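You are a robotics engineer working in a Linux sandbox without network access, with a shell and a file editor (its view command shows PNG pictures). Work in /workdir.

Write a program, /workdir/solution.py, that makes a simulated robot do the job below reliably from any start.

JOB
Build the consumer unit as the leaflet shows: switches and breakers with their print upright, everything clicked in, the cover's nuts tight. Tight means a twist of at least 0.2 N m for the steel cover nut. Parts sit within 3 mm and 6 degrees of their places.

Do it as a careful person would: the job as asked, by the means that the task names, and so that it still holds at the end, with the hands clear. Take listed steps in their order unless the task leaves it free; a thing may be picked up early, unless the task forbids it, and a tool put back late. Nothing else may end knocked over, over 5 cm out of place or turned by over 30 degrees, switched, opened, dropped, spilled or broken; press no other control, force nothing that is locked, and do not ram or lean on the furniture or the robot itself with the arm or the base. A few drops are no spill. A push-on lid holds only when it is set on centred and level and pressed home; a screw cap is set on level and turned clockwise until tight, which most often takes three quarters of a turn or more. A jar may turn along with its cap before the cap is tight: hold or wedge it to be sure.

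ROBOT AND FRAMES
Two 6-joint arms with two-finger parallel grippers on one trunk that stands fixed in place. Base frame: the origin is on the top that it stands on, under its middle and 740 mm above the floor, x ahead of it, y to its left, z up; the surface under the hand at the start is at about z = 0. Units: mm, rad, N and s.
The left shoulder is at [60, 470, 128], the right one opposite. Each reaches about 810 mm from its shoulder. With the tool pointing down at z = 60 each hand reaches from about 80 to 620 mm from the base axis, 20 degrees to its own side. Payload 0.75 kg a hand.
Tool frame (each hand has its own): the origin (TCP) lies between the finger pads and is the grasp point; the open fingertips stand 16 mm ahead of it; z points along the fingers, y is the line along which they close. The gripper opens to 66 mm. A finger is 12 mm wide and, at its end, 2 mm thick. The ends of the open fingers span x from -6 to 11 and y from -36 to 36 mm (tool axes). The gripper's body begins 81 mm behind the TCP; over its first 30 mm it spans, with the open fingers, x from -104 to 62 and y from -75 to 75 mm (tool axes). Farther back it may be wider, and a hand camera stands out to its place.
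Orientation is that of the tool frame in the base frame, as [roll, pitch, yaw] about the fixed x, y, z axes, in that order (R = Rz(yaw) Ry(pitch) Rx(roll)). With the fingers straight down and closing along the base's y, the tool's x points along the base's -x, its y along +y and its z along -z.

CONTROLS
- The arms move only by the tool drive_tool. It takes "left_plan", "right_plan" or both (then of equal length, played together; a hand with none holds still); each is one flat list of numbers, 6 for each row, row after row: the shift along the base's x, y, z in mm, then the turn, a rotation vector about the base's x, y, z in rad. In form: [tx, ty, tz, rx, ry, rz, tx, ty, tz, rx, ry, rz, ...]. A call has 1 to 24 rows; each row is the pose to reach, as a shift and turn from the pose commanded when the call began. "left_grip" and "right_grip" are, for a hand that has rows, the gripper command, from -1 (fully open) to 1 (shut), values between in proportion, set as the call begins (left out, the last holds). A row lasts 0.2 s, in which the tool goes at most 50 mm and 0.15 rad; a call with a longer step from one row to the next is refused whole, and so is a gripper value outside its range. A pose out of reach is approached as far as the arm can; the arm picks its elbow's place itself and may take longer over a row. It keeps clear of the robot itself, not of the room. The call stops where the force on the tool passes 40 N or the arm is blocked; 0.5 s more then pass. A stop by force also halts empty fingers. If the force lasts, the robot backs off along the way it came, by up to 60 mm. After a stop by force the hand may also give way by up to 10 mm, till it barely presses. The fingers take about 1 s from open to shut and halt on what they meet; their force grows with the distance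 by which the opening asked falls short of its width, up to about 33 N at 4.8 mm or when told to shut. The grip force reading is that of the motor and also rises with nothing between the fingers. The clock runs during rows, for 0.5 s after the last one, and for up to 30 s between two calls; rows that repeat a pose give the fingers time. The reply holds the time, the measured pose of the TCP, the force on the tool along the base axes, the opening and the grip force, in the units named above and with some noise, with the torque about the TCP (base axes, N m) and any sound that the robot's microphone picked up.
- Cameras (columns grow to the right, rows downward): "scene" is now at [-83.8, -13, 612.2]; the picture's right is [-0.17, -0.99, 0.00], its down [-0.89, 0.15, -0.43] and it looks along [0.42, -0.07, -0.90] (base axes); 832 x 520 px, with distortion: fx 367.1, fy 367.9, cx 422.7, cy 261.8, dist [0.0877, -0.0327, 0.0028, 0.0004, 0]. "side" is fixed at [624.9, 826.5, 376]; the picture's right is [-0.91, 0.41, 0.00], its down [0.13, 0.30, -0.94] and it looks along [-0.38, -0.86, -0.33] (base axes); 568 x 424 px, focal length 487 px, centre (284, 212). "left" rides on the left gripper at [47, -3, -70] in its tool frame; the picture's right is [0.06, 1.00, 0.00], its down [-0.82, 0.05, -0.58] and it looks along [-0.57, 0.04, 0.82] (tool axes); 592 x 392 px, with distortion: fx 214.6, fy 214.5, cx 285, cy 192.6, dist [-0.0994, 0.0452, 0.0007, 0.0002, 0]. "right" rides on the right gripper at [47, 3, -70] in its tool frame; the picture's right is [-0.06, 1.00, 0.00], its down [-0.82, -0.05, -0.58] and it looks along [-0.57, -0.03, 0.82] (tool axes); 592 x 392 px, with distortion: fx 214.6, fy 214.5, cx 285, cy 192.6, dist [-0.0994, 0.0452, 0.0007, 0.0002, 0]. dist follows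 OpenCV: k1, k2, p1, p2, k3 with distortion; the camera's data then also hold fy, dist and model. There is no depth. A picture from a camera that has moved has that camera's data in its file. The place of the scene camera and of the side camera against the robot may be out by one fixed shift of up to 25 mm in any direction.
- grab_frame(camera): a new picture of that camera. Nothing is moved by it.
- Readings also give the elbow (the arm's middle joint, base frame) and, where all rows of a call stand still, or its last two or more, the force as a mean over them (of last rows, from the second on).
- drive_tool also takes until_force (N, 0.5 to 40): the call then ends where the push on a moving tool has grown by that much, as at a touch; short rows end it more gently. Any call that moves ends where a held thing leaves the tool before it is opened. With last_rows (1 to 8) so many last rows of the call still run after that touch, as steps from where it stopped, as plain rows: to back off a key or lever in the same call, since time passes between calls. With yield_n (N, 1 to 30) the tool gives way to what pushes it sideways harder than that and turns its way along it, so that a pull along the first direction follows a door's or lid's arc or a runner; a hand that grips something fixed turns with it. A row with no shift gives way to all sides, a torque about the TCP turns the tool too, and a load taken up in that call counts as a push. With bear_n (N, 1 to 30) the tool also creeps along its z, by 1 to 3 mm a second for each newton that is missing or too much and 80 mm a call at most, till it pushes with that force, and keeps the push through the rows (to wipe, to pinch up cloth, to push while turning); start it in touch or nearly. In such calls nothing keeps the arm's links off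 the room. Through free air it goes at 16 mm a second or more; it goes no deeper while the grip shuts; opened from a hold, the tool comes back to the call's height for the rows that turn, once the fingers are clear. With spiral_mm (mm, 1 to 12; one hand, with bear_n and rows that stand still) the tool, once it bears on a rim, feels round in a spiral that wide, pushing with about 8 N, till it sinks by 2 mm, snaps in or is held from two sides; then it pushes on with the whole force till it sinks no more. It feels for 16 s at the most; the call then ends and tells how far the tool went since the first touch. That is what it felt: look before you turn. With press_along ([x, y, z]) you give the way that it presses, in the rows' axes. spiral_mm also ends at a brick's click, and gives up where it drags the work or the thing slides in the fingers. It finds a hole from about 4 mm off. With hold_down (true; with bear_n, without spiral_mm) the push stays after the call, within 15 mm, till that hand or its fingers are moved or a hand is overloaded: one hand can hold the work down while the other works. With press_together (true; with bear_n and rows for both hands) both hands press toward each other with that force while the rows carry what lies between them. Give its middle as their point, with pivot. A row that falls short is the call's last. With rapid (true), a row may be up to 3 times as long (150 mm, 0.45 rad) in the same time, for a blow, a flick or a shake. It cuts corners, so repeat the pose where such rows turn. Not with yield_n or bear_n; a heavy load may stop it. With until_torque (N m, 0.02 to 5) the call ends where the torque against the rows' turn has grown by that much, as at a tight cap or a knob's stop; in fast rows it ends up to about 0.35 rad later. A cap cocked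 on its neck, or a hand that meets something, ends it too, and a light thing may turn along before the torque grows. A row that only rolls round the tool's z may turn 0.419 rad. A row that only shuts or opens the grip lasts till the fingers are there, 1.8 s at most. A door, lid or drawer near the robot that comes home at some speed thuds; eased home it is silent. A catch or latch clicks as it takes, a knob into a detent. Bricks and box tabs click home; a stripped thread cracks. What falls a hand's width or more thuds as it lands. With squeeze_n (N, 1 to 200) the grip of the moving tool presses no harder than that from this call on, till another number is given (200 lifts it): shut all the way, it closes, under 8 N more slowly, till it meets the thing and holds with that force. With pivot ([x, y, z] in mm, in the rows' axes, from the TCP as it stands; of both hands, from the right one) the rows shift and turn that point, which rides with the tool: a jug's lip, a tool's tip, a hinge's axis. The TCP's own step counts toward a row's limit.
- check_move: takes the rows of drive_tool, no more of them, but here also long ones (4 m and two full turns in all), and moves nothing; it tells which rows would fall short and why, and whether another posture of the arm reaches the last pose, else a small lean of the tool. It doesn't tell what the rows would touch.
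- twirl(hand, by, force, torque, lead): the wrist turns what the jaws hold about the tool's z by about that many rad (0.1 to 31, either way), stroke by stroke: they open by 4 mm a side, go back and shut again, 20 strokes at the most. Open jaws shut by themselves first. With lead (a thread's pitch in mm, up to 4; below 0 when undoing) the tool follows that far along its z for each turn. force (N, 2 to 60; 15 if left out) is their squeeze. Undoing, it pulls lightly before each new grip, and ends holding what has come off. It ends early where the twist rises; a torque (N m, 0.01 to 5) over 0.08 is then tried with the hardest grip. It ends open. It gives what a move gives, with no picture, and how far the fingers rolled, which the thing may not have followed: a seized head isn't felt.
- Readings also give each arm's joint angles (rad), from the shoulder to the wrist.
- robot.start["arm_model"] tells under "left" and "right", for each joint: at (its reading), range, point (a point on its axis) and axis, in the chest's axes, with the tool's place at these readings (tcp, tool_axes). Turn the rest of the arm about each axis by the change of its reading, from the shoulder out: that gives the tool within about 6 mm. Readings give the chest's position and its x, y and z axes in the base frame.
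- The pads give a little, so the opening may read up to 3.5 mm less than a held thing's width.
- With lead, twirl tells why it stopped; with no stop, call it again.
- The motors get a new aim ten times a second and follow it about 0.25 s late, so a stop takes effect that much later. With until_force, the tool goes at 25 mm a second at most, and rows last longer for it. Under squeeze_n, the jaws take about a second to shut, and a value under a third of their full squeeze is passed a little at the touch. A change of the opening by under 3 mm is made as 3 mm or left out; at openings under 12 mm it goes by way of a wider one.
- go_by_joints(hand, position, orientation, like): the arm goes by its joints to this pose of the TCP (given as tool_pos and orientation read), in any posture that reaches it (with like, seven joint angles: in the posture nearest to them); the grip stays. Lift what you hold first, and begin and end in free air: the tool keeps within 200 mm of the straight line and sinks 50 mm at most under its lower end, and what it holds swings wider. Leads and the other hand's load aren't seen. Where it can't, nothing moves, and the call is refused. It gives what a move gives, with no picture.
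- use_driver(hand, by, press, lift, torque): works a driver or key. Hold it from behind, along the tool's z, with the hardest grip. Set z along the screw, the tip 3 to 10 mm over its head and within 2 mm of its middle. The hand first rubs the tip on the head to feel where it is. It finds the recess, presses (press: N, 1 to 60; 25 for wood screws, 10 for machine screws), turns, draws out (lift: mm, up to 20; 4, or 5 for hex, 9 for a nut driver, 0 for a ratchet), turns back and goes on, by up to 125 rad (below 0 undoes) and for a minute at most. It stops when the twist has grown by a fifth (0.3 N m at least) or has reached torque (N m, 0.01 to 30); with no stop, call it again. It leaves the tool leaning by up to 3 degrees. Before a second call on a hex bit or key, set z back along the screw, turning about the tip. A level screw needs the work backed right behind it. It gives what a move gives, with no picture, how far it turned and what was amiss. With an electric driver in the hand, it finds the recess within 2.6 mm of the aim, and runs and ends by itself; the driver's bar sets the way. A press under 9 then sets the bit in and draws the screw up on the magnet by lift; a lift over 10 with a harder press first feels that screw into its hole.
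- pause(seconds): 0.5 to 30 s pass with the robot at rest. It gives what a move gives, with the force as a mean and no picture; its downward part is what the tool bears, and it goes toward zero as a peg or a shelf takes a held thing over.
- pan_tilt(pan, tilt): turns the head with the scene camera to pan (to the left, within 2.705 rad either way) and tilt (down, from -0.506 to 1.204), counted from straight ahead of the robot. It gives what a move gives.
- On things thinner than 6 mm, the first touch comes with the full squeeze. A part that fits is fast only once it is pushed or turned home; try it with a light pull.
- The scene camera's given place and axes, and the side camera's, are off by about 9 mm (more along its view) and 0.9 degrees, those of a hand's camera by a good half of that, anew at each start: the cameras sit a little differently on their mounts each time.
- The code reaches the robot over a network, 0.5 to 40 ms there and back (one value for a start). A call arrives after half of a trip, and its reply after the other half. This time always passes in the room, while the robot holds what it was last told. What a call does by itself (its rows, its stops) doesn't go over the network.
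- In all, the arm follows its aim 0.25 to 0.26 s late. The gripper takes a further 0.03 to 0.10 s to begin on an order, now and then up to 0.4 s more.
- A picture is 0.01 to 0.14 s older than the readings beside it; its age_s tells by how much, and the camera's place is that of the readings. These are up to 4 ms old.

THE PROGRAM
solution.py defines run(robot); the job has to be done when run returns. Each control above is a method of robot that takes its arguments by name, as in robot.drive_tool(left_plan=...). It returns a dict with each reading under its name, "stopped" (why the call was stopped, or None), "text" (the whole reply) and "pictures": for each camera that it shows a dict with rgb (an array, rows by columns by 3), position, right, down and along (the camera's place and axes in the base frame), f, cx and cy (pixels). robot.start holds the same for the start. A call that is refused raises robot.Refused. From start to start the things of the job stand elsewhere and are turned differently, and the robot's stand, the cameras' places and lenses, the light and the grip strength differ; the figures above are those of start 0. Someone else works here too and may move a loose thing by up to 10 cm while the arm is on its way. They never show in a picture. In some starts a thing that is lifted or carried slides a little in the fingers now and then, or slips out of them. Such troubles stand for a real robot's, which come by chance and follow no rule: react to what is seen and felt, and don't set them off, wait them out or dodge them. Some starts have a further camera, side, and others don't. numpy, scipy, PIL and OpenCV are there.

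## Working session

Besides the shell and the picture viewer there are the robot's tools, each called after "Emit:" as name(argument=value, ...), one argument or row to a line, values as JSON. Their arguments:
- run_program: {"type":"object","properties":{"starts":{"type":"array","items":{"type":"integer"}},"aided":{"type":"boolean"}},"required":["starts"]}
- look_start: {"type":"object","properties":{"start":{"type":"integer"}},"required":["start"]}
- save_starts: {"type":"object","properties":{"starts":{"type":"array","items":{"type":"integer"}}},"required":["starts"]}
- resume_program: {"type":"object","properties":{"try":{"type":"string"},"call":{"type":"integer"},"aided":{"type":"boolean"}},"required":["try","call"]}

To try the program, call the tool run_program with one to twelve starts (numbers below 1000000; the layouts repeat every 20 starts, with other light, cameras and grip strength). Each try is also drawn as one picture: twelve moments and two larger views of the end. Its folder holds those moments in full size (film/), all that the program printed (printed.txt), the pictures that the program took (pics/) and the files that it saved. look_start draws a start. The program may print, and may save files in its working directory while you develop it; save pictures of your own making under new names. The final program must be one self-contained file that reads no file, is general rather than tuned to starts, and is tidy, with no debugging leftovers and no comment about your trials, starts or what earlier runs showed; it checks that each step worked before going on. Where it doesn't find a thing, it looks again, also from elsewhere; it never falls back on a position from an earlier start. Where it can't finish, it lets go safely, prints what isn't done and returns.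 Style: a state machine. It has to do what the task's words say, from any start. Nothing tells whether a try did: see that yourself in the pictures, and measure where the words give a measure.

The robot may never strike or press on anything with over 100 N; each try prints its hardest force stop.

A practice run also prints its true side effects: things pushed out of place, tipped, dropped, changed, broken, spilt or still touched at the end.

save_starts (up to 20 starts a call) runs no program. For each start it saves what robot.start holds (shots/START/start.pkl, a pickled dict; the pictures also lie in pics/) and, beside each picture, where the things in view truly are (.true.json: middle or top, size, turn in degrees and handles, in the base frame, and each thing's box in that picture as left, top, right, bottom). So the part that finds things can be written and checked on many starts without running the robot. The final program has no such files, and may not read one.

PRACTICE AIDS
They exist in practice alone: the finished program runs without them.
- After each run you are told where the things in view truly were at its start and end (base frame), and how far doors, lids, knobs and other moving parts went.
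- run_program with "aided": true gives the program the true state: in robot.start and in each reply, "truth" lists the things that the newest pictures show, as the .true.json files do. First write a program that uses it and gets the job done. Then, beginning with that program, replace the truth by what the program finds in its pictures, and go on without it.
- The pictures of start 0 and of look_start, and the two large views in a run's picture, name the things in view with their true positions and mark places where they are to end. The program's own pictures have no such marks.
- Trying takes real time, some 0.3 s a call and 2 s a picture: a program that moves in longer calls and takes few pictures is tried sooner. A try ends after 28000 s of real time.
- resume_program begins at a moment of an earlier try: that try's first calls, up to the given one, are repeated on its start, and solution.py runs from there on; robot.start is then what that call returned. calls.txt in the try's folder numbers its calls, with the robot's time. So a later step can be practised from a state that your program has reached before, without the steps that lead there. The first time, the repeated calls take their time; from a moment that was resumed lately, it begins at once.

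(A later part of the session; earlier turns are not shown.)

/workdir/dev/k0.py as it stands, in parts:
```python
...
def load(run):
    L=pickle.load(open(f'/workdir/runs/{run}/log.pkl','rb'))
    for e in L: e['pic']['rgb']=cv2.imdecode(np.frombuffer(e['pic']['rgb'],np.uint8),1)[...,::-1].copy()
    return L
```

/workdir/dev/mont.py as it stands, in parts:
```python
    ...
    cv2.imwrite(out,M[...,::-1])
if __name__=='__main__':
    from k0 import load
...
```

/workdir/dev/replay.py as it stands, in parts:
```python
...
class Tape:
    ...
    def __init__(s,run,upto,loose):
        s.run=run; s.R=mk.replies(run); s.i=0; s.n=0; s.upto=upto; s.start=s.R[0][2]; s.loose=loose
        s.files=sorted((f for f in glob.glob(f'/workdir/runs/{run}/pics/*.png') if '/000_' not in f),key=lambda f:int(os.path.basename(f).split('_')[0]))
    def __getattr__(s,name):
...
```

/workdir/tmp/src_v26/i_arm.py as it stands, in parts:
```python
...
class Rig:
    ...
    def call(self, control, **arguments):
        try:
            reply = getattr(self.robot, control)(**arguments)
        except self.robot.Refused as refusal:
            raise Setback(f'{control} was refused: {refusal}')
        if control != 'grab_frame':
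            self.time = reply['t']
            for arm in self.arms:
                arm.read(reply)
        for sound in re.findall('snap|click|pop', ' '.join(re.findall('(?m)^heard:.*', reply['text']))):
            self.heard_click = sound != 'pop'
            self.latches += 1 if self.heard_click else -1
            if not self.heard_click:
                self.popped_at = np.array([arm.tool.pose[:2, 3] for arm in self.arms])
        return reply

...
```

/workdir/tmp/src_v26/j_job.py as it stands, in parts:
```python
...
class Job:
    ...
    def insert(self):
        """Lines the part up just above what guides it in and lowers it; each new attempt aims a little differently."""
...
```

Emit:
run_program(
  starts=[200,201,202,203,204,205,206,207,208,209,210,211],
  aided=false,
)

```text
start 200: the program ran to its end; ended at 1637 s after 1112 calls; force stops 1, the hardest at 40 N; side effects: none; picture: runs/026_start200/film.png
truly, at the start (base frame, mm): consumer unit base middle [367.0, -35.0, 52.0], turned -89.0 degrees; orange busbar middle [154.0, -149.0, 13.0], turned -99.0 degrees; white front cover middle [353.0, -360.0, 43.0], turned 1.0 degrees; cable grommet middle [493.0, 415.0, 14.0], turned -176.0 degrees; cable grommet middle [436.0, 289.0, 20.0], turned 113.0 degrees; blue neutral bar middle [175.0, 149.0, 15.0], turned -49.0 degrees; green earth bar middle [174.0, 14.0, 15.0], turned 79.0 degrees; red main switch middle [435.0, 341.0, 46.0], turned -89.0 degrees; black trip switch middle [531.0, 280.0, 27.0], turned 68.0 degrees; yellow breaker middle [312.0, 254.0, 46.0], turned -89.0 degrees; yellow breaker middle [314.0, 154.0, 46.0], turned -89.0 degrees; blue breaker middle [310.0, 354.0, 46.0], turned -89.0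 degrees; blue breaker middle [313.0, 204.0, 46.0], turned -89.0 degrees; green breaker middle [311.0, 304.0, 46.0], turned -89.0 degrees; green breaker middle [438.0, 211.0, 46.0], turned -89.0 degrees; grey blanking module middle [420.0, -227.0, 18.0], turned -128.0 degrees
truly, at the end (base frame, mm): consumer unit base middle [366.0, -35.0, 52.0], turned -89.0 degrees; orange busbar middle [324.0, -52.0, 20.0], turned -89.0 degrees; white front cover middle [365.0, -35.0, 59.0], turned 91.0 degrees; cable grommet middle [312.0, 72.0, 25.0], turned 51.0 degrees; cable grommet middle [315.0, -144.0, 25.0], turned 16.0 degrees; blue neutral bar middle [421.0, 21.0, 26.0], turned -89.0 degrees; green earth bar middle [423.0, -89.0, 26.0], turned -89.0 degrees; red main switch middle [364.0, 46.0, 65.0], turned -89.0 degrees; black trip switch middle [365.0, 10.0, 65.0], turned -89.0 degrees; yellow breaker middle [365.0, -17.0, 65.0], turned -89.0 degrees; yellow breaker middle [366.0, -35.0, 65.0], turned -90.0 degrees; blue breaker middle [366.0, -53.0, 65.0], turned -89.0 degrees; blue breaker middle [366.0, -71.0, 65.0], turned -89.0 degrees; green breaker middle [367.0, -89.0, 65.0], turned -90.0 degrees; green breaker middle [367.0, -107.0, 65.0], turned -90.0 degrees; grey blanking module middle [367.0, -125.0, 61.0], turned 90.0 degrees
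Setback at 534 s: the left arm stopped: stopped in row 6 (left hand): the held thing left the tool; the commanded pose is now the measured one
Setback at 849 s: the green breaker is not home
Setback at 1112 s: the base is not where it was
Setback at 1122 s: the base is not where it was
Setback at 1440 s: the nut is not made out in the fingers
Setback at 1604 s: the fingers have slipped off the nut

start 201: the program ran to its end; ended at 1575 s after 1046 calls; force stops 0; side effects: none; picture: runs/026_start201/film.png
truly, at the start (base frame, mm): consumer unit base middle [409.0, -60.0, 52.0], turned -91.0 degrees; orange busbar middle [255.0, -33.0, 16.0], turned -35.0 degrees; white front cover middle [328.0, -436.0, 43.0], turned -135.0 degrees; cable grommet middle [578.0, 180.0, 20.0], turned -42.0 degrees; cable grommet middle [242.0, 238.0, 20.0], turned -144.0 degrees; blue neutral bar middle [196.0, 66.0, 13.0], turned 156.0 degrees; green earth bar middle [202.0, -194.0, 15.0], turned -107.0 degrees; red main switch middle [565.0, 261.0, 27.0], turned 90.0 degrees; black trip switch middle [288.0, 385.0, 25.0], turned 89.0 degrees; yellow breaker middle [363.0, 231.0, 46.0], turned -91.0 degrees; yellow breaker middle [362.0, 131.0, 46.0], turned -91.0 degrees; blue breaker middle [365.0, 331.0, 46.0], turned -91.0 degrees; blue breaker middle [362.0, 181.0, 46.0], turned -91.0 degrees; green breaker middle [364.0, 281.0, 46.0], turned -91.0 degrees; green breaker middle [487.0, 184.0, 46.0], turned -91.0 degrees; grey blanking module middle [406.0, -245.0, 42.0], turned -91.0 degrees
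truly, at the end (base frame, mm): consumer unit base middle [408.0, -60.0, 52.0], turned -91.0 degrees; orange busbar middle [366.0, -76.0, 20.0], turned -91.0 degrees; white front cover middle [409.0, -61.0, 59.0], turned 89.0 degrees; cable grommet middle [358.0, 49.0, 25.0], turned -120.0 degrees; blue neutral bar middle [465.0, -6.0, 26.0], turned -91.0 degrees; green earth bar middle [463.0, -116.0, 26.0], turned -91.0 degrees; red main switch middle [410.0, 21.0, 65.0], turned -91.0 degrees; black trip switch middle [409.0, -15.0, 65.0], turned -91.0 degrees; yellow breaker middle [408.0, -42.0, 65.0], turned -91.0 degrees; yellow breaker middle [408.0, -60.0, 65.0], turned -91.0 degrees; blue breaker middle [408.0, -78.0, 65.0], turned -91.0 degrees; blue breaker middle [408.0, -96.0, 65.0], turned -91.0 degrees; green breaker middle [407.0, -114.0, 65.0], turned -91.0 degrees; green breaker middle [407.0, -132.0, 65.0], turned -91.0 degrees; grey blanking module middle [407.0, -150.0, 61.0], turned -91.0 degrees; steel cover nut middle [406.0, -182.0, 84.0], turned -101.0 degrees
Setback at 818 s: the right arm stopped: stopped in row 6 (right hand): the held thing left the tool; the commanded pose is now the measured one

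start 202: the program ran to its end; ended at 1776 s after 1181 calls; force stops 3, the hardest at 40 N; side effects: none; picture: runs/026_start202/film.png
truly, at the start (base frame, mm): consumer unit base middle [409.0, -53.0, 52.0], turned -91.0 degrees; orange busbar middle [223.0, -138.0, 16.0], turned 169.0 degrees; white front cover middle [400.0, -464.0, 43.0], turned 108.0 degrees; cable grommet middle [290.0, 338.0, 20.0], turned 75.0 degrees; cable grommet middle [615.0, 391.0, 14.0], turned 179.0 degrees; blue neutral bar middle [197.0, 285.0, 12.0], turned -67.0 degrees; green earth bar middle [189.0, 100.0, 12.0], turned -34.0 degrees; red main switch middle [465.0, 380.0, 26.0], turned 89.0 degrees; black trip switch middle [566.0, 231.0, 27.0], turned 8.0 degrees; yellow breaker middle [364.0, 237.0, 46.0], turned -91.0 degrees; yellow breaker middle [363.0, 137.0, 46.0], turned -91.0 degrees; blue breaker middle [366.0, 337.0, 46.0], turned -91.0 degrees; blue breaker middle [363.0, 187.0, 46.0], turned -91.0 degrees; green breaker middle [365.0, 287.0, 46.0], turned -91.0 degrees; green breaker middle [489.0, 190.0, 46.0], turned -91.0 degrees; grey blanking module middle [406.0, -238.0, 42.0], turned -91.0 degrees
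truly, at the end (base frame, mm): consumer unit base middle [407.0, -54.0, 52.0], turned -92.0 degrees; orange busbar middle [364.0, -69.0, 20.0], turned 88.0 degrees; white front cover middle [408.0, -53.0, 59.0], turned -92.0 degrees; cable grommet middle [352.0, -160.0, 25.0], turned -15.0 degrees; cable grommet middle [359.0, 56.0, 25.0], turned -89.0 degrees; blue neutral bar middle [465.0, -1.0, 26.0], turned 89.0 degrees; green earth bar middle [461.0, -110.0, 26.0], turned -91.0 degrees; red main switch middle [410.0, 27.0, 65.0], turned -92.0 degrees; black trip switch middle [409.0, -9.0, 65.0], turned -92.0 degrees; yellow breaker middle [407.0, -54.0, 65.0], turned -92.0 degrees; yellow breaker middle [408.0, -36.0, 65.0], turned -92.0 degrees; blue breaker middle [407.0, -72.0, 65.0], turned -91.0 degrees; blue breaker middle [406.0, -90.0, 65.0], turned -92.0 degrees; green breaker middle [406.0, -108.0, 65.0], turned -92.0 degrees; green breaker middle [405.0, -126.0, 65.0], turned -92.0 degrees; grey blanking module middle [404.0, -144.0, 61.0], turned -92.0 degrees
Setback at 626 s: the right arm stopped: stopped in row 6 (right hand): the held thing left the tool; the commanded pose is now the measured one
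Setback at 659 s: the left arm stopped: stopped in row 15 (left hand): the force on the tool passed its limit at 40 N (the readings are from after the stop); the commanded pose is now the measured one
Setback at 1019 s: the left arm stopped: stopped in row 6 (left hand): the held thing left the tool; the commanded pose is now the measured one
Setback at 1540 s: the right arm stopped: stopped in row 13 (right hand): the held thing left the tool; the commanded pose is now the measured one
Setback at 1702 s: the nut is not on its stud

start 203: the program ran to its end; ended at 1618 s after 1076 calls; force stops 0; side effects: none; picture: runs/026_start203/film.png
truly, at the start (base frame, mm): consumer unit base middle [419.0, -64.0, 52.0], turned -91.0 degrees; orange busbar middle [215.0, -228.0, 16.0], turned 39.0 degrees; white front cover middle [410.0, -366.0, 43.0], turned 95.0 degrees; cable grommet middle [542.0, 242.0, 20.0], turned 4.0 degrees; cable grommet middle [306.0, 355.0, 20.0], turned 89.0 degrees; blue neutral bar middle [207.0, -30.0, 14.0], turned 30.0 degrees; green earth bar middle [230.0, 73.0, 15.0], turned 166.0 degrees; red main switch middle [205.0, 229.0, 25.0], turned 177.0 degrees; black trip switch middle [240.0, 326.0, 27.0], turned -174.0 degrees; yellow breaker middle [372.0, 227.0, 46.0], turned -91.0 degrees; yellow breaker middle [371.0, 127.0, 46.0], turned -91.0 degrees; blue breaker middle [374.0, 327.0, 46.0], turned -91.0 degrees; blue breaker middle [372.0, 177.0, 46.0], turned -91.0 degrees; green breaker middle [373.0, 277.0, 46.0], turned -91.0 degrees; green breaker middle [497.0, 180.0, 46.0], turned -91.0 degrees; grey blanking module middle [220.0, -108.0, 18.0], turned 175.0 degrees
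truly, at the end (base frame, mm): consumer unit base middle [418.0, -64.0, 52.0], turned -91.0 degrees; orange busbar middle [376.0, -80.0, 20.0], turned 89.0 degrees; white front cover middle [418.0, -64.0, 59.0], turned -91.0 degrees; cable grommet middle [368.0, 45.0, 25.0], turned 54.0 degrees; blue neutral bar middle [475.0, -9.0, 26.0], turned -91.0 degrees; green earth bar middle [474.0, -119.0, 26.0], turned 89.0 degrees; red main switch middle [419.0, 17.0, 65.0], turned -90.0 degrees; black trip switch middle [419.0, -19.0, 65.0], turned -90.0 degrees; yellow breaker middle [419.0, -46.0, 65.0], turned -90.0 degrees; yellow breaker middle [418.0, -64.0, 65.0], turned -90.0 degrees; blue breaker middle [418.0, -82.0, 65.0], turned -91.0 degrees; blue breaker middle [418.0, -100.0, 65.0], turned -91.0 degrees; green breaker middle [418.0, -118.0, 65.0], turned -91.0 degrees; green breaker middle [418.0, -136.0, 65.0], turned -91.0 degrees; grey blanking module middle [417.0, -154.0, 61.0], turned -91.0 degrees; steel cover nut middle [420.0, 58.0, 84.0], turned 131.0 degrees
Setback at 119 s: the grommet is not where it was
Setback at 1152 s: the base is not where it was
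Setback at 1162 s: the base is not where it was

start 204: the program ran to its end; ended at 683 s after 382 calls; force stops 3, the hardest at 44 N; side effects: none; picture: runs/026_start204/film.png
truly, at the start (base frame, mm): consumer unit base middle [363.0, 52.0, 52.0], turned -91.0 degrees; orange busbar middle [222.0, -36.0, 16.0], turned -91.0 degrees; white front cover middle [360.0, -348.0, 43.0], turned -104.0 degrees; cable grommet middle [190.0, 225.0, 20.0], turned 33.0 degrees; cable grommet middle [137.0, 165.0, 14.0], turned -83.0 degrees; blue neutral bar middle [151.0, -21.0, 14.0], turned 44.0 degrees; green earth bar middle [168.0, 63.0, 15.0], turned 175.0 degrees; red main switch middle [505.0, 491.0, 25.0], turned 89.0 degrees; black trip switch middle [422.0, 482.0, 27.0], turned 87.0 degrees; yellow breaker middle [317.0, 342.0, 46.0], turned -91.0 degrees; yellow breaker middle [316.0, 242.0, 46.0], turned -91.0 degrees; blue breaker middle [318.0, 442.0, 46.0], turned -91.0 degrees; blue breaker middle [316.0, 292.0, 46.0], turned -91.0 degrees; green breaker middle [318.0, 392.0, 46.0], turned -91.0 degrees; green breaker middle [441.0, 296.0, 46.0], turned -91.0 degrees; grey blanking module middle [393.0, -150.0, 18.0], turned -110.0 degrees
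truly, at the end (base frame, mm): consumer unit base middle [363.0, 52.0, 52.0], turned -91.0 degrees; orange busbar middle [320.0, 37.0, 22.0], turned -90.0 degrees; white front cover middle [360.0, -348.0, 43.0], turned -104.0 degrees; cable grommet middle [313.0, 160.0, 25.0], turned -20.0 degrees; cable grommet middle [310.0, -56.0, 25.0], turned 165.0 degrees; blue neutral bar middle [150.0, -20.0, 14.0], turned 44.0 degrees; green earth bar middle [168.0, 63.0, 15.0], turned 175.0 degrees; red main switch middle [505.0, 492.0, 25.0], turned 89.0 degrees; black trip switch middle [422.0, 482.0, 27.0], turned 87.0 degrees; yellow breaker middle [317.0, 342.0, 46.0], turned -91.0 degrees; yellow breaker middle [316.0, 242.0, 46.0], turned -91.0 degrees; blue breaker middle [318.0, 442.0, 46.0], turned -91.0 degrees; blue breaker middle [316.0, 292.0, 46.0], turned -91.0 degrees; green breaker middle [318.0, 392.0, 46.0], turned -91.0 degrees; green breaker middle [441.0, 296.0, 46.0], turned -91.0 degrees; grey blanking module middle [393.0, -150.0, 18.0], turned -110.0 degrees
Setback at 37 s: the grommet is not where it was
Setback at 161 s: the grommet is not home
Setback at 221 s: the grommet is not home
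Setback at 410 s: the busbar is not home
Not done: busbar, earth bar, neutral bar, main switch, trip switch, yellow breaker, yellow breaker, blue breaker, blue breaker, green breaker, green breaker, blanking module, cover, nut, nut

start 205: the program ran to its end; ended at 1592 s after 1062 calls; force stops 2, the hardest at 40 N; side effects: none; picture: runs/026_start205/film.png
truly, at the start (base frame, mm): consumer unit base middle [390.0, -67.0, 52.0], turned -88.0 degrees; orange busbar middle [243.0, 130.0, 16.0], turned 91.0 degrees; white front cover middle [350.0, -480.0, 43.0], turned -170.0 degrees; cable grommet middle [196.0, 347.0, 20.0], turned 131.0 degrees; cable grommet middle [396.0, 338.0, 20.0], turned 165.0 degrees; blue neutral bar middle [195.0, -207.0, 15.0], turned -16.0 degrees; green earth bar middle [199.0, 15.0, 15.0], turned -115.0 degrees; red main switch middle [475.0, 348.0, 27.0], turned 121.0 degrees; black trip switch middle [453.0, 241.0, 46.0], turned -88.0 degrees; yellow breaker middle [329.0, 221.0, 46.0], turned -88.0 degrees; yellow breaker middle [333.0, 121.0, 46.0], turned -88.0 degrees; blue breaker middle [325.0, 321.0, 46.0], turned -88.0 degrees; blue breaker middle [331.0, 171.0, 46.0], turned -88.0 degrees; green breaker middle [327.0, 271.0, 46.0], turned -88.0 degrees; green breaker middle [455.0, 181.0, 46.0], turned -88.0 degrees; grey blanking module middle [480.0, -269.0, 18.0], turned -164.0 degrees
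truly, at the end (base frame, mm): consumer unit base middle [389.0, -66.0, 52.0], turned -88.0 degrees; orange busbar middle [347.0, -84.0, 20.0], turned -88.0 degrees; white front cover middle [388.0, -68.0, 59.0], turned 92.0 degrees; cable grommet middle [333.0, 39.0, 25.0], turned 97.0 degrees; cable grommet middle [342.0, -176.0, 25.0], turned 156.0 degrees; blue neutral bar middle [443.0, -9.0, 26.0], turned 92.0 degrees; green earth bar middle [447.0, -119.0, 26.0], turned -87.0 degrees; red main switch middle [386.0, 14.0, 65.0], turned -88.0 degrees; black trip switch middle [387.0, -22.0, 65.0], turned -88.0 degrees; yellow breaker middle [388.0, -48.0, 65.0], turned -88.0 degrees; yellow breaker middle [389.0, -66.0, 65.0], turned -87.0 degrees; blue breaker middle [390.0, -84.0, 65.0], turned -88.0 degrees; blue breaker middle [391.0, -102.0, 65.0], turned -88.0 degrees; green breaker middle [391.0, -120.0, 65.0], turned -88.0 degrees; green breaker middle [392.0, -138.0, 65.0], turned -88.0 degrees; grey blanking module middle [393.0, -156.0, 61.0], turned 92.0 degrees

start 206: the program ran to its end; ended at 1798 s after 1182 calls; force stops 1, the hardest at 43 N; side effects: none; picture: runs/026_start206/film.png
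truly, at the start (base frame, mm): consumer unit base middle [405.0, -58.0, 52.0], turned -90.0 degrees; orange busbar middle [271.0, -196.0, 16.0], turned -93.0 degrees; white front cover middle [407.0, -418.0, 43.0], turned 177.0 degrees; cable grommet middle [218.0, 288.0, 20.0], turned 21.0 degrees; cable grommet middle [480.0, 326.0, 20.0], turned 77.0 degrees; blue neutral bar middle [203.0, -74.0, 15.0], turned 91.0 degrees; green earth bar middle [195.0, 67.0, 14.0], turned 5.0 degrees; red main switch middle [177.0, 142.0, 23.0], turned 180.0 degrees; black trip switch middle [483.0, 385.0, 25.0], turned 87.0 degrees; yellow breaker middle [358.0, 233.0, 46.0], turned -90.0 degrees; yellow breaker middle [357.0, 133.0, 46.0], turned -90.0 degrees; blue breaker middle [359.0, 333.0, 46.0], turned -90.0 degrees; blue breaker middle [357.0, 183.0, 46.0], turned -90.0 degrees; green breaker middle [358.0, 283.0, 46.0], turned -90.0 degrees; green breaker middle [482.0, 187.0, 46.0], turned -90.0 degrees; grey blanking module middle [390.0, -273.0, 18.0], turned 21.0 degrees
truly, at the end (base frame, mm): consumer unit base middle [405.0, -58.0, 52.0], turned -91.0 degrees; orange busbar middle [363.0, -74.0, 20.0], turned -91.0 degrees; white front cover middle [404.0, -57.0, 59.0], turned -91.0 degrees; cable grommet middle [352.0, -165.0, 25.0], turned -38.0 degrees; cable grommet middle [354.0, 51.0, 25.0], turned 20.0 degrees; blue neutral bar middle [461.0, -3.0, 26.0], turned -90.0 degrees; green earth bar middle [460.0, -113.0, 26.0], turned -91.0 degrees; red main switch middle [405.0, 23.0, 65.0], turned -90.0 degrees; black trip switch middle [405.0, -13.0, 65.0], turned -90.0 degrees; yellow breaker middle [405.0, -40.0, 65.0], turned -90.0 degrees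; yellow breaker middle [405.0, -58.0, 65.0], turned -90.0 degrees; blue breaker middle [405.0, -76.0, 65.0], turned -91.0 degrees; blue breaker middle [404.0, -94.0, 65.0], turned -91.0 degrees; green breaker middle [404.0, -112.0, 65.0], turned -91.0 degrees; green breaker middle [404.0, -130.0, 65.0], turned -91.0 degrees; grey blanking module middle [404.0, -148.0, 61.0], turned 89.0 degrees
Setback at 986 s: the green breaker is not home
Setback at 1086 s: the blanking module does not come down
Setback at 1242 s: the nut is not where it was
Setback at 1331 s: the nut does not go into its seat

start 207: the program ran to its end; ended at 1487 s after 1017 calls; force stops 0; side effects: none; picture: runs/026_start207/film.png
truly, at the start (base frame, mm): consumer unit base middle [409.0, 27.0, 52.0], turned -90.0 degrees; orange busbar middle [269.0, -64.0, 16.0], turned -90.0 degrees; white front cover middle [305.0, -345.0, 43.0], turned 165.0 degrees; cable grommet middle [260.0, 53.0, 20.0], turned 117.0 degrees; cable grommet middle [206.0, 94.0, 20.0], turned 97.0 degrees; blue neutral bar middle [263.0, 356.0, 15.0], turned -97.0 degrees; green earth bar middle [229.0, -24.0, 15.0], turned -86.0 degrees; red main switch middle [567.0, 407.0, 27.0], turned 101.0 degrees; black trip switch middle [481.0, 332.0, 46.0], turned -90.0 degrees; yellow breaker middle [356.0, 316.0, 46.0], turned -90.0 degrees; yellow breaker middle [357.0, 216.0, 46.0], turned -90.0 degrees; blue breaker middle [356.0, 416.0, 46.0], turned -90.0 degrees; blue breaker middle [357.0, 266.0, 46.0], turned -90.0 degrees; green breaker middle [356.0, 366.0, 46.0], turned -90.0 degrees; green breaker middle [482.0, 272.0, 46.0], turned -90.0 degrees; grey blanking module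 middle [500.0, -222.0, 18.0], turned 26.0 degrees
truly, at the end (base frame, mm): consumer unit base middle [407.0, 26.0, 52.0], turned -90.0 degrees; orange busbar middle [365.0, 10.0, 20.0], turned -90.0 degrees; white front cover middle [407.0, 27.0, 59.0], turned -90.0 degrees; cable grommet middle [356.0, -82.0, 25.0], turned 81.0 degrees; cable grommet middle [355.0, 134.0, 25.0], turned 142.0 degrees; blue neutral bar middle [463.0, 81.0, 26.0], turned 90.0 degrees; green earth bar middle [464.0, -29.0, 26.0], turned 90.0 degrees; red main switch middle [407.0, 107.0, 65.0], turned -90.0 degrees; black trip switch middle [407.0, 71.0, 65.0], turned -90.0 degrees; yellow breaker middle [407.0, 44.0, 65.0], turned -90.0 degrees; yellow breaker middle [407.0, 26.0, 65.0], turned -90.0 degrees; blue breaker middle [408.0, 8.0, 65.0], turned -90.0 degrees; blue breaker middle [408.0, -10.0, 65.0], turned -90.0 degrees; green breaker middle [408.0, -28.0, 65.0], turned -90.0 degrees; green breaker middle [408.0, -46.0, 65.0], turned -90.0 degrees; grey blanking module middle [407.0, -64.0, 61.0], turned 90.0 degrees
Setback at 1455 s: the fingers have slipped off the nut

start 208: the program ran to its end; ended at 2068 s after 1377 calls; force stops 6, the hardest at 44 N; side effects: none; picture: runs/026_start208/film.png
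truly, at the start (base frame, mm): consumer unit base middle [402.0, -28.0, 52.0], turned -92.0 degrees; orange busbar middle [203.0, -25.0, 16.0], turned 71.0 degrees; white front cover middle [336.0, -395.0, 43.0], turned 12.0 degrees; cable grommet middle [566.0, 355.0, 20.0], turned 63.0 degrees; cable grommet middle [183.0, 357.0, 14.0], turned 95.0 degrees; blue neutral bar middle [236.0, 143.0, 15.0], turned 68.0 degrees; green earth bar middle [295.0, -30.0, 15.0], turned -92.0 degrees; red main switch middle [471.0, 347.0, 27.0], turned 99.0 degrees; black trip switch middle [487.0, 274.0, 46.0], turned -92.0 degrees; yellow breaker middle [362.0, 263.0, 46.0], turned -92.0 degrees; yellow breaker middle [358.0, 163.0, 46.0], turned -92.0 degrees; blue breaker middle [365.0, 363.0, 46.0], turned -92.0 degrees; blue breaker middle [360.0, 213.0, 46.0], turned -92.0 degrees; green breaker middle [363.0, 313.0, 46.0], turned -92.0 degrees; green breaker middle [485.0, 214.0, 46.0], turned -92.0 degrees; grey blanking module middle [395.0, -213.0, 42.0], turned -92.0 degrees
truly, at the end (base frame, mm): consumer unit base middle [401.0, -28.0, 52.0], turned -92.0 degrees; orange busbar middle [359.0, -43.0, 20.0], turned 88.0 degrees; white front cover middle [400.0, -28.0, 59.0], turned -92.0 degrees; cable grommet middle [353.0, 82.0, 25.0], turned 18.0 degrees; cable grommet middle [345.0, -134.0, 25.0], turned -73.0 degrees; blue neutral bar middle [459.0, 25.0, 26.0], turned 88.0 degrees; green earth bar middle [455.0, -85.0, 26.0], turned -92.0 degrees; red main switch middle [404.0, 53.0, 65.0], turned -92.0 degrees; black trip switch middle [403.0, 17.0, 65.0], turned -92.0 degrees; yellow breaker middle [402.0, -10.0, 65.0], turned -92.0 degrees;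 yellow breaker middle [401.0, -28.0, 65.0], turned -92.0 degrees; blue breaker middle [400.0, -46.0, 65.0], turned -92.0 degrees; blue breaker middle [400.0, -64.0, 65.0], turned -92.0 degrees; green breaker middle [399.0, -82.0, 65.0], turned -92.0 degrees; green breaker middle [398.0, -100.0, 65.0], turned -92.0 degrees; grey blanking module middle [398.0, -118.0, 61.0], turned -92.0 degrees
Setback at 125 s: the grommet is not where it was
Setback at 151 s: the grommet is not where it was
Setback at 266 s: the grommet is not home
Setback at 314 s: the grommet is not home
Setback at 344 s: the grommet does not go into its seat
Setback at 406 s: the grommet is not home
Setback at 455 s: the grommet is not home
Setback at 1209 s: the right arm stopped: stopped in row 6 (right hand): the held thing left the tool; the commanded pose is now the measured one

start 209: the program ran to its end; ended at 1600 s after 1077 calls; force stops 1, the hardest at 40 N; side effects: none; picture: runs/026_start209/film.png
truly, at the start (base frame, mm): consumer unit base middle [424.0, -55.0, 52.0], turned -90.0 degrees; orange busbar middle [231.0, -89.0, 16.0], turned -65.0 degrees; white front cover middle [445.0, -445.0, 43.0], turned -24.0 degrees; cable grommet middle [314.0, 393.0, 14.0], turned -3.0 degrees; cable grommet middle [260.0, 254.0, 20.0], turned -63.0 degrees; blue neutral bar middle [196.0, 139.0, 6.0], turned 96.0 degrees; green earth bar middle [317.0, -76.0, 15.0], turned -88.0 degrees; red main switch middle [570.0, 333.0, 27.0], turned -167.0 degrees; black trip switch middle [476.0, 399.0, 23.0], turned 90.0 degrees; yellow breaker middle [374.0, 235.0, 46.0], turned -90.0 degrees; yellow breaker middle [374.0, 135.0, 46.0], turned -90.0 degrees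; blue breaker middle [374.0, 335.0, 46.0], turned -90.0 degrees; blue breaker middle [374.0, 185.0, 46.0], turned -90.0 degrees; green breaker middle [374.0, 285.0, 46.0], turned -90.0 degrees; green breaker middle [499.0, 190.0, 46.0], turned -90.0 degrees; grey blanking module middle [433.0, -252.0, 18.0], turned 89.0 degrees
truly, at the end (base frame, mm): consumer unit base middle [424.0, -55.0, 52.0], turned -90.0 degrees; orange busbar middle [381.0, -71.0, 20.0], turned -90.0 degrees; white front cover middle [422.0, -56.0, 59.0], turned 90.0 degrees; cable grommet middle [371.0, 53.0, 25.0], turned -164.0 degrees; cable grommet middle [372.0, -163.0, 25.0], turned -132.0 degrees; blue neutral bar middle [479.0, 0.0, 26.0], turned 90.0 degrees; green earth bar middle [480.0, -110.0, 26.0], turned -89.0 degrees; red main switch middle [423.0, 26.0, 65.0], turned -90.0 degrees; black trip switch middle [424.0, -10.0, 65.0], turned -90.0 degrees; yellow breaker middle [424.0, -37.0, 65.0], turned -90.0 degrees; yellow breaker middle [424.0, -55.0, 65.0], turned -90.0 degrees; blue breaker middle [424.0, -73.0, 65.0], turned -90.0 degrees; blue breaker middle [424.0, -91.0, 65.0], turned -90.0 degrees; green breaker middle [424.0, -109.0, 65.0], turned -90.0 degrees; green breaker middle [424.0, -127.0, 65.0], turned -90.0 degrees; grey blanking module middle [424.0, -145.0, 61.0], turned -90.0 degrees
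Setback at 983 s: the left arm stopped: stopped in row 6 (left hand): the held thing left the tool; the commanded pose is now the measured one

start 210: the program ran to its end; ended at 1507 s after 1028 calls; force stops 1, the hardest at 40 N; side effects: none; picture: runs/026_start210/film.png
truly, at the start (base frame, mm): consumer unit base middle [413.0, 50.0, 52.0], turned -90.0 degrees; orange busbar middle [233.0, -55.0, 16.0], turned 3.0 degrees; white front cover middle [278.0, -282.0, 43.0], turned 176.0 degrees; cable grommet middle [249.0, 260.0, 20.0], turned -23.0 degrees; cable grommet middle [198.0, 350.0, 13.0], turned 52.0 degrees; blue neutral bar middle [190.0, 180.0, 12.0], turned -31.0 degrees; green earth bar middle [215.0, 19.0, 15.0], turned -20.0 degrees; red main switch middle [576.0, 475.0, 27.0], turned 64.0 degrees; black trip switch middle [255.0, 427.0, 27.0], turned -175.0 degrees; yellow breaker middle [363.0, 340.0, 46.0], turned -90.0 degrees; yellow breaker middle [363.0, 240.0, 46.0], turned -90.0 degrees; blue breaker middle [363.0, 440.0, 46.0], turned -90.0 degrees; blue breaker middle [363.0, 290.0, 46.0], turned -90.0 degrees; green breaker middle [363.0, 390.0, 46.0], turned -90.0 degrees; green breaker middle [488.0, 295.0, 46.0], turned -90.0 degrees; grey blanking module middle [413.0, -135.0, 42.0], turned -90.0 degrees
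truly, at the end (base frame, mm): consumer unit base middle [410.0, 49.0, 52.0], turned -91.0 degrees; orange busbar middle [369.0, 34.0, 20.0], turned 89.0 degrees; white front cover middle [409.0, 48.0, 59.0], turned -91.0 degrees; cable grommet middle [357.0, -58.0, 25.0], turned -61.0 degrees; cable grommet middle [360.0, 158.0, 25.0], turned 98.0 degrees; blue neutral bar middle [467.0, 103.0, 26.0], turned -91.0 degrees; green earth bar middle [466.0, -7.0, 26.0], turned 89.0 degrees; red main switch middle [412.0, 130.0, 65.0], turned -91.0 degrees; black trip switch middle [411.0, 94.0, 65.0], turned -91.0 degrees; yellow breaker middle [411.0, 67.0, 65.0], turned -91.0 degrees; yellow breaker middle [410.0, 49.0, 65.0], turned -91.0 degrees; blue breaker middle [410.0, 31.0, 65.0], turned -91.0 degrees; blue breaker middle [410.0, 13.0, 65.0], turned -91.0 degrees; green breaker middle [410.0, -5.0, 65.0], turned -91.0 degrees; green breaker middle [409.0, -23.0, 65.0], turned -91.0 degrees; grey blanking module middle [409.0, -41.0, 61.0], turned -90.0 degrees
Setback at 282 s: the fingers shut to 16.0 mm on the neutral bar
Setback at 541 s: the trip switch does not come down
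Setback at 1324 s: the nut is not made out in the fingers

start 211: the program ran to its end; ended at 1775 s after 1178 calls; force stops 1, the hardest at 40 N; side effects: none; picture: runs/026_start211/film.png
truly, at the start (base frame, mm): consumer unit base middle [404.0, -52.0, 52.0], turned 78.0 degrees; orange busbar middle [271.0, -156.0, 16.0], turned -90.0 degrees; white front cover middle [441.0, -403.0, 43.0], turned 0.0 degrees; cable grommet middle [250.0, 348.0, 20.0], turned 156.0 degrees; cable grommet middle [193.0, 278.0, 13.0], turned 54.0 degrees; blue neutral bar middle [192.0, 99.0, 6.0], turned -91.0 degrees; green earth bar middle [211.0, -26.0, 15.0], turned 120.0 degrees; red main switch middle [581.0, 216.0, 27.0], turned 175.0 degrees; black trip switch middle [506.0, 333.0, 27.0], turned 12.0 degrees; yellow breaker middle [360.0, 224.0, 46.0], turned -90.0 degrees; yellow breaker middle [361.0, 124.0, 46.0], turned -90.0 degrees; blue breaker middle [360.0, 324.0, 46.0], turned -90.0 degrees; blue breaker middle [360.0, 174.0, 46.0], turned -90.0 degrees; green breaker middle [360.0, 274.0, 46.0], turned -90.0 degrees; green breaker middle [485.0, 179.0, 46.0], turned -90.0 degrees; grey blanking module middle [357.0, -231.0, 18.0], turned 98.0 degrees
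truly, at the end (base frame, mm): consumer unit base middle [403.0, -51.0, 52.0], turned 78.0 degrees; orange busbar middle [447.0, -45.0, 20.0], turned 77.0 degrees; white front cover middle [404.0, -50.0, 59.0], turned 78.0 degrees; cable grommet middle [477.0, 43.0, 25.0], turned -23.0 degrees; cable grommet middle [431.0, -168.0, 25.0], turned 86.0 degrees; blue neutral bar middle [337.0, -93.0, 26.0], turned 78.0 degrees; green earth bar middle [360.0, 14.0, 26.0], turned 77.0 degrees; red main switch middle [386.0, -130.0, 65.0], turned 78.0 degrees; black trip switch middle [394.0, -95.0, 65.0], turned 78.0 degrees; yellow breaker middle [403.0, -51.0, 65.0], turned 77.0 degrees; yellow breaker middle [399.0, -69.0, 65.0], turned 77.0 degrees; blue breaker middle [411.0, -16.0, 65.0], turned 78.0 degrees; blue breaker middle [407.0, -34.0, 65.0], turned 78.0 degrees; green breaker middle [419.0, 19.0, 65.0], turned 78.0 degrees; green breaker middle [415.0, 1.0, 65.0], turned 78.0 degrees; grey blanking module middle [423.0, 36.0, 61.0], turned -102.0 degrees
Setback at 72 s: the grommet is not where it was
Setback at 330 s: no way was found to move the neutral bar
Setback at 336 s: no way was found to move the neutral bar
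Setback at 350 s: no way was found to move the neutral bar
Setback at 1433 s: the fingers have slipped off the nut
Setback at 1738 s: the fingers have slipped off the nut
```

```bash
cd /workdir; ls runs/026_start200; for s in 200 204 208; do ls runs/026_start$s/pics | wc -l; done; ls runs/026_start204/pics | head -8; ls runs/026_start200/film; cat runs/026_start204/pics/$(ls runs/026_start204/pics | grep json | sed -n 5p) | head -c 900; cmp solution.py runs/026_start200/solution.py && echo same
```

```text
calls.txt
film
film.png
pics
printed.txt
solution.py
624
274
738
000_left.json
000_left.png
000_right.json
000_right.png
000_scene.json
000_scene.png
000_side.json
000_side.png
00_0s.png
01_76s.png
02_158s.png
03_288s.png
04_480s.png
05_608s.png
06_734s.png
07_920s.png
08_1132s.png
09_1358s.png
10_1520s.png
11_1637s.png
{"position": [-69.9, -0.0, 623.0], "right": [-0.0001, -1.0, 0.0], "down": [-0.8412, 0.0, -0.5407], "along": [0.5407, 0.0, -0.8412], "f": 324.1, "cx": 422.7, "cy": 261.8, "fy": 324.8, "dist": [0.0877, -0.0327, 0.0028, 0.0004, 0], "model": "radial", "age_s": 0.037}same
```

View /workdir/runs/026_start204/film.png

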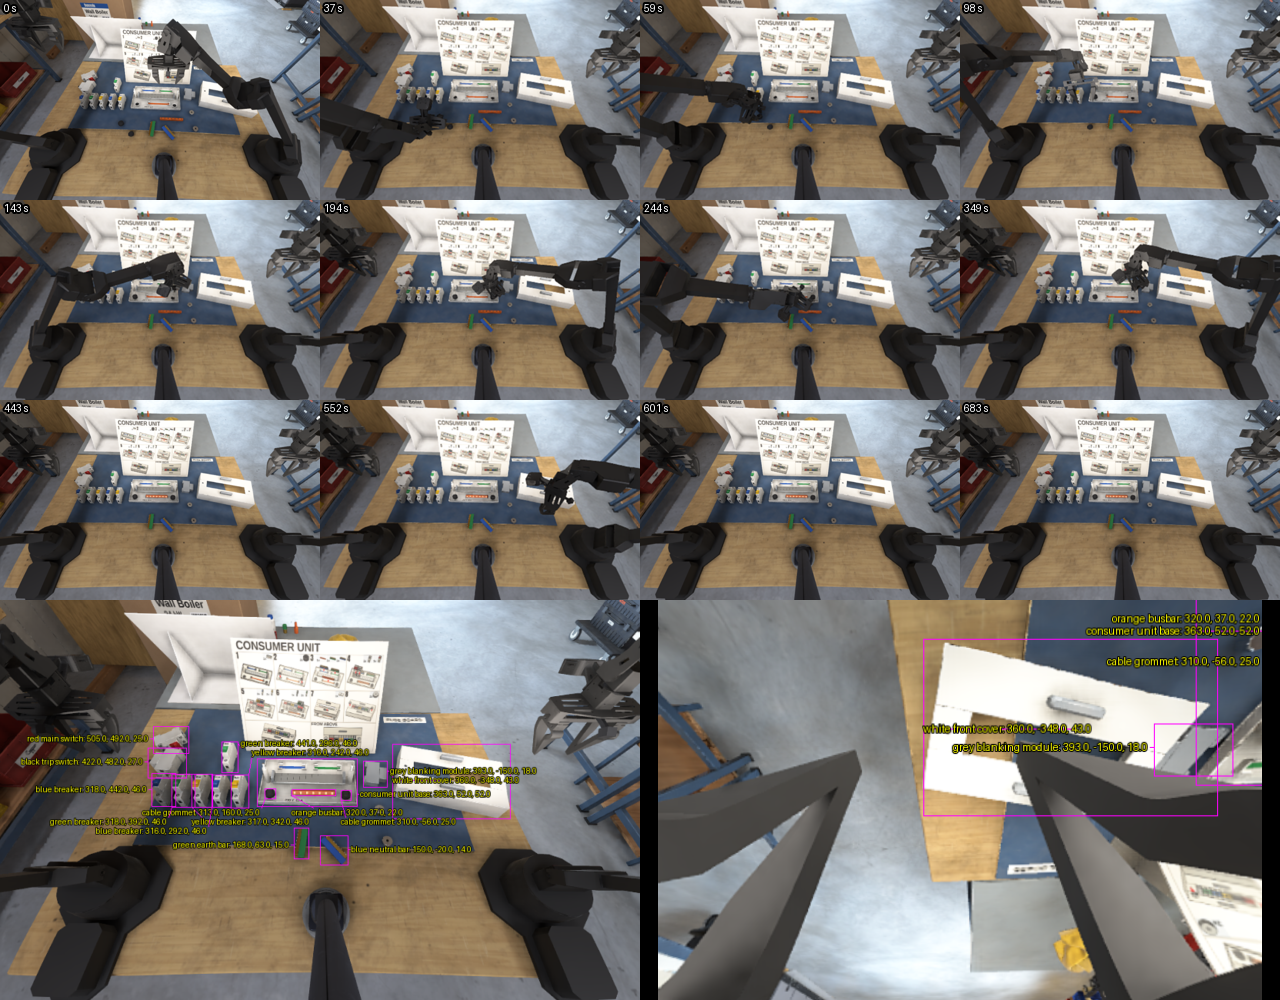

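```bash
cd /workdir; cat > dev/tp.py <<'E'
"""tp.py RUN t0 t1 [cols] [scale] [max]: montage of the pictures a run took between two times -> tmp/v.png"""
import sys,glob,os,cv2,numpy as np
def timed(run):
    d=f'/workdir/runs/{run}'; calls=[l.split() for l in open(d+'/calls.txt')]
    grabs=[(int(c[0]),float(c[1])) for c in calls if len(c)>3 and c[3]=='grab_frame']
    pics=[p for p in sorted(glob.glob(d+'/pics/*.png'),key=lambda p:int(os.path.basename(p).split('_')[0])) if not os.path.basename(p).startswith('000_')]
    return grabs,pics
def montage(items,cols,sc,out='/workdir/tmp/v.png'):
    tiles=[]
    for label,im in items:
        im=cv2.resize(im,(int(592*sc),int(392*sc)),interpolation=cv2.INTER_AREA if sc<1 else cv2.INTER_CUBIC)
        cv2.putText(im,label,(4,16),0,.5,(0,0,0),3); cv2.putText(im,label,(4,16),0,.5,(0,255,255),1); tiles.append(im)
    tiles+=[np.zeros_like(tiles[0])]*(-len(tiles)%cols)
    cv2.imwrite(out,np.vstack([np.hstack(tiles[i:i+cols]) for i in range(0,len(tiles),cols)]))
if __name__=='__main__':
    a=sys.argv; grabs,pics=timed(a[1]); cols=int(a[4]) if len(a)>4 else 3; sc=float(a[5]) if len(a)>5 else .85; mx=int(a[6]) if len(a)>6 else 12
    print(len(grabs),len(pics))
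    sel=[(f'#{n} {t:.0f}s {os.path.basename(p)[:-4]}',p) for (n,t),p in zip(grabs,pics) if float(a[2])<=t<=float(a[3])]
    if len(sel)>mx: sel=[sel[int(i)] for i in np.linspace(0,len(sel)-1,mx)]
    print([s[0] for s in sel]); montage([(l,cv2.imread(p)) for l,p in sel],cols,sc)
E
python3 dev/tp.py 026_start204 352 425; grep -c . runs/026_start204/calls.txt; awk '{print $4}' runs/026_start204/calls.txt | sort | uniq -c
```

```text
133 133
['#205 352s 238_right', '#209 356s 242_right', '#214 363s 247_right', '#218 369s 251_right', '#221 378s 254_left', '#224 382s 257_left', '#230 389s 264_left', '#232 392s 266_left', '#234 394s 268_left', '#243 404s 277_left', '#248 410s 283_left', '#252 417s 287_left']
382
    243 drive_tool
      5 go_by_joints
    133 grab_frame
      1 pan_tilt
```

View /workdir/tmp/v.png

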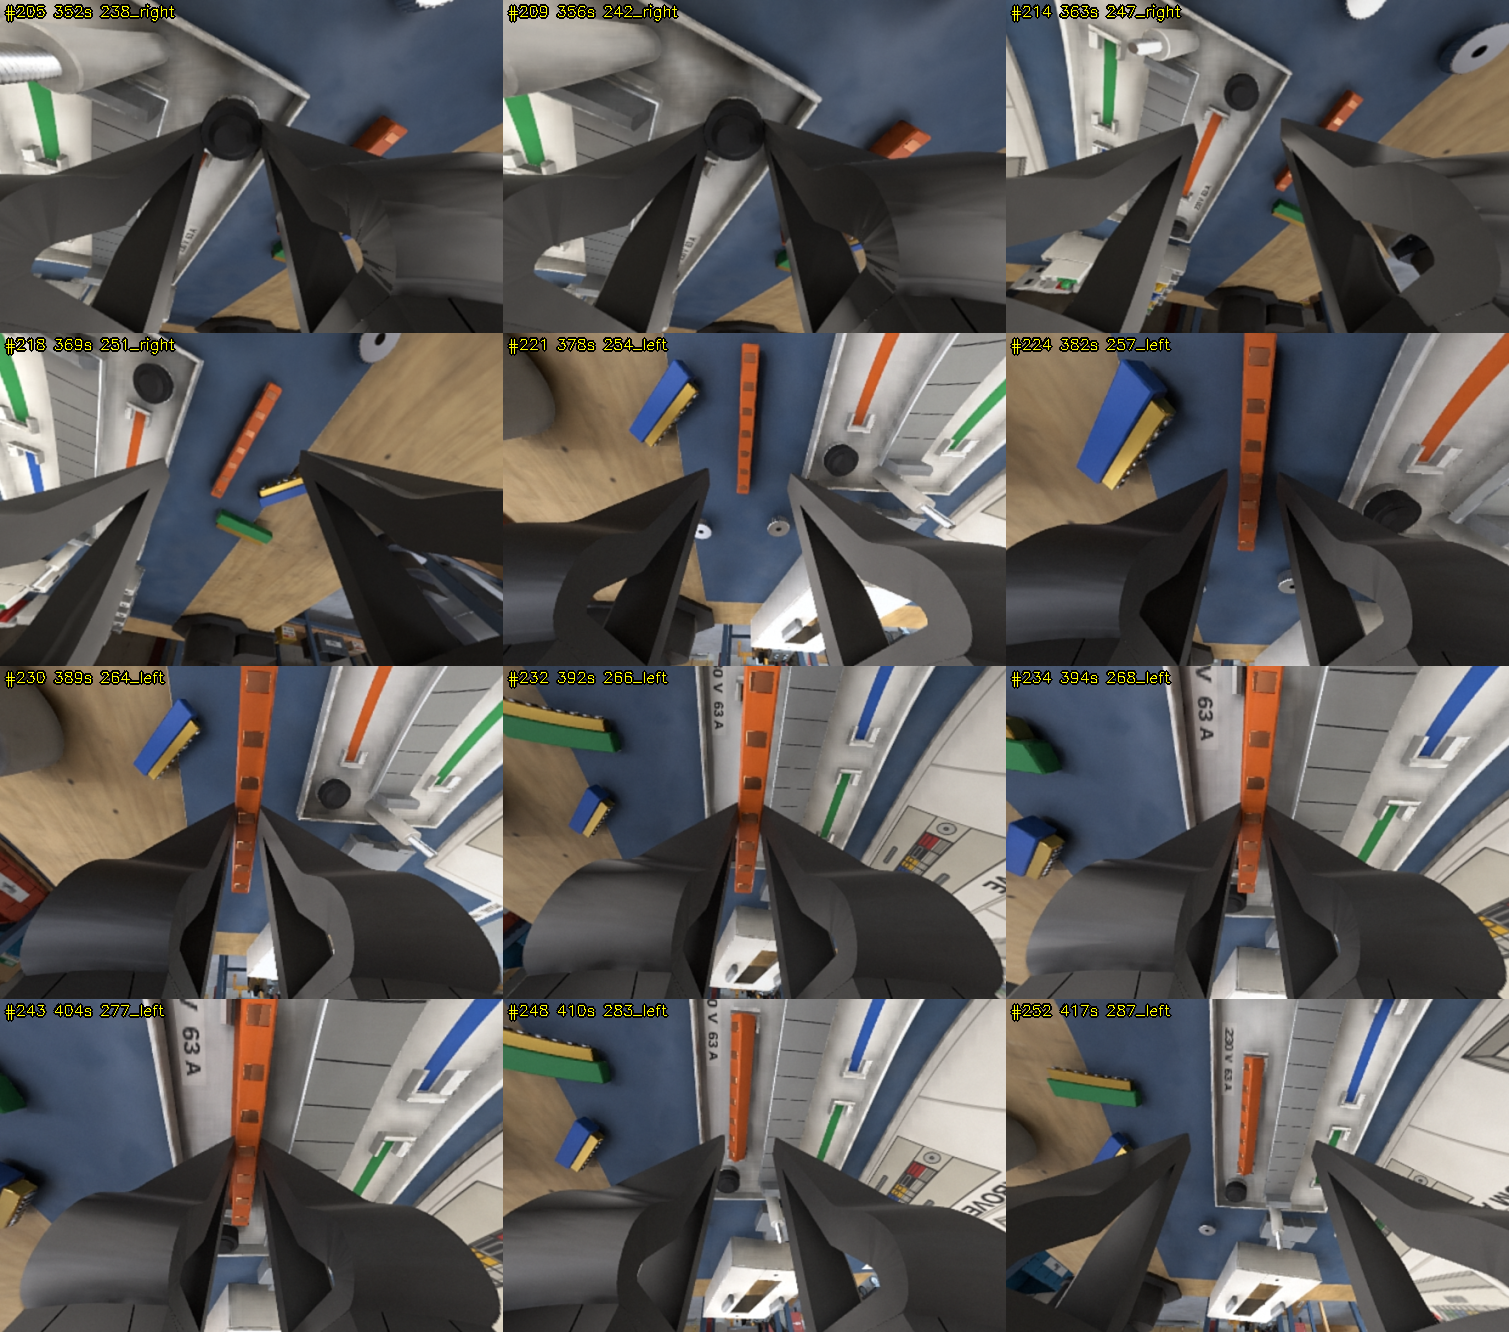

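```bash
cd /workdir; python3 - <<'E'
import sys; sys.path.insert(0,'dev'); import tp,cv2,numpy as np,os
g,p=tp.timed('026_start204')
print([(n,t,os.path.basename(q)[:-4]) for (n,t),q in zip(g,p) if 392<t<470])
def crop(n,x0,y0,x1,y1,s):
    q=[q for q in p if os.path.basename(q).startswith('%03d_'%n)][0]; im=cv2.imread(q)[y0:y1,x0:x1]; return cv2.resize(im,None,fx=s,fy=s,interpolation=cv2.INTER_CUBIC)
ims=[crop(n,220,0,340,290,3) for n in (268,277,283,287)]
cv2.imwrite('tmp/v.png',np.hstack(ims))
E
grep -n "def busbar_solids" -A8 src/c2_parts.py; grep -n "BAR_SEATS" -B1 -A8 src/c2_parts.py | head -50; sed -n 234,250p runs/026_start204/calls.txt | tr '\n' ';'
```

```text
[(234, 394.4, '268_left'), (239, 398.4, '273_left'), (243, 404.1, '277_left'), (248, 410.5, '283_left'), (249, 410.9, '284_scene'), (252, 417.3, '287_left'), (255, 426.8, '290_right'), (258, 437.2, '294_left'), (260, 442.7, '296_scene'), (262, 449.1, '298_left'), (264, 451.0, '300_left'), (266, 453.1, '302_left'), (268, 455.4, '304_left'), (270, 458.2, '306_left'), (272, 461.2, '308_left'), (274, 464.3, '310_left'), (277, 469.6, '314_right')]
64:def busbar_solids():
65-    return [box((-62, 62), (-6, 6), (0, 13), 'orange'),
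66-            *(box((x - 2.7, x + 2.7), (-3.6, 3.6), (13, 14), 'copper') for x in range(-54, 55, 18))]
67-
68-
69-def grommet_solids():
70-    return [lathe(0, 0, [(9.1, 0), (10.1, 1), (10.1, 6)], 'black'), lathe(0, 0, [(14, 6), (14, 17)], 'black', 24),
71-            lathe(0, 0, [(10.3, 17), (10.3, 17.9), (7.1, 21)], 'black')]
72-
6-FLOOR = 4.3
7:BAR_SEATS = {'orange': (15.7, -41.9, 62), 'green': (54.9, 55.9, 40), 'blue': (-54.9, 55.9, 40)}
8-HOLES = ((-108, -52), (108, -52))
9-STUDS = ((-122, 0), (122, 0))
10-
11-
12-def bench_solids():
13-    """The mat with its label, and the leaflet that leans on its stand."""
14-    c, s = math.cos(radians(60)), math.sin(radians(60))
15-    sheet = [(122 + a * c + b * s, 3 + a * s - b * c) for a in (0, 300) for b in (0, 3)]
--
33-                   *ring(*hole, [(10.4, FLOOR), (14.3, FLOOR), (14.3, 10.4), (10.4, 10.4)], 'white')]
34:    for colour, (x, y, half) in BAR_SEATS.items():
35-        solids.append(box((x - half, x + half), (y - 4.9, y + 4.9), (FLOOR, FLOOR + 0.3), colour))
36-        for s in SIDES:
37-            solids.append((np.array([(x + s * (half + 0.5 + a), y + b * 10.6, z) for a, z in wall for b in SIDES]), 'white'))
38-            solids += [slab((x + s * (half + 0.5), x + s * (half - 10.2)), [(y + b * (6.6 + a), z) for a, z in wall],
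39-                            'white') for b in SIDES]
40-    return solids
41-
42-
234 394.4 s grab_frame;235 395.5 s drive_tool;236 396.4 s drive_tool;237 397.4 s drive_tool;238 398.3 s drive_tool;239 398.4 s grab_frame;240 401.0 s drive_tool;241 402.5 s drive_tool;242 404.1 s drive_tool;243 404.1 s grab_frame;244 405.4 s drive_tool;245 406.5 s drive_tool;246 407.9 s drive_tool;247 410.5 s drive_tool;248 410.5 s grab_frame;249 410.9 s grab_frame;250 415.1 s drive_tool;
```

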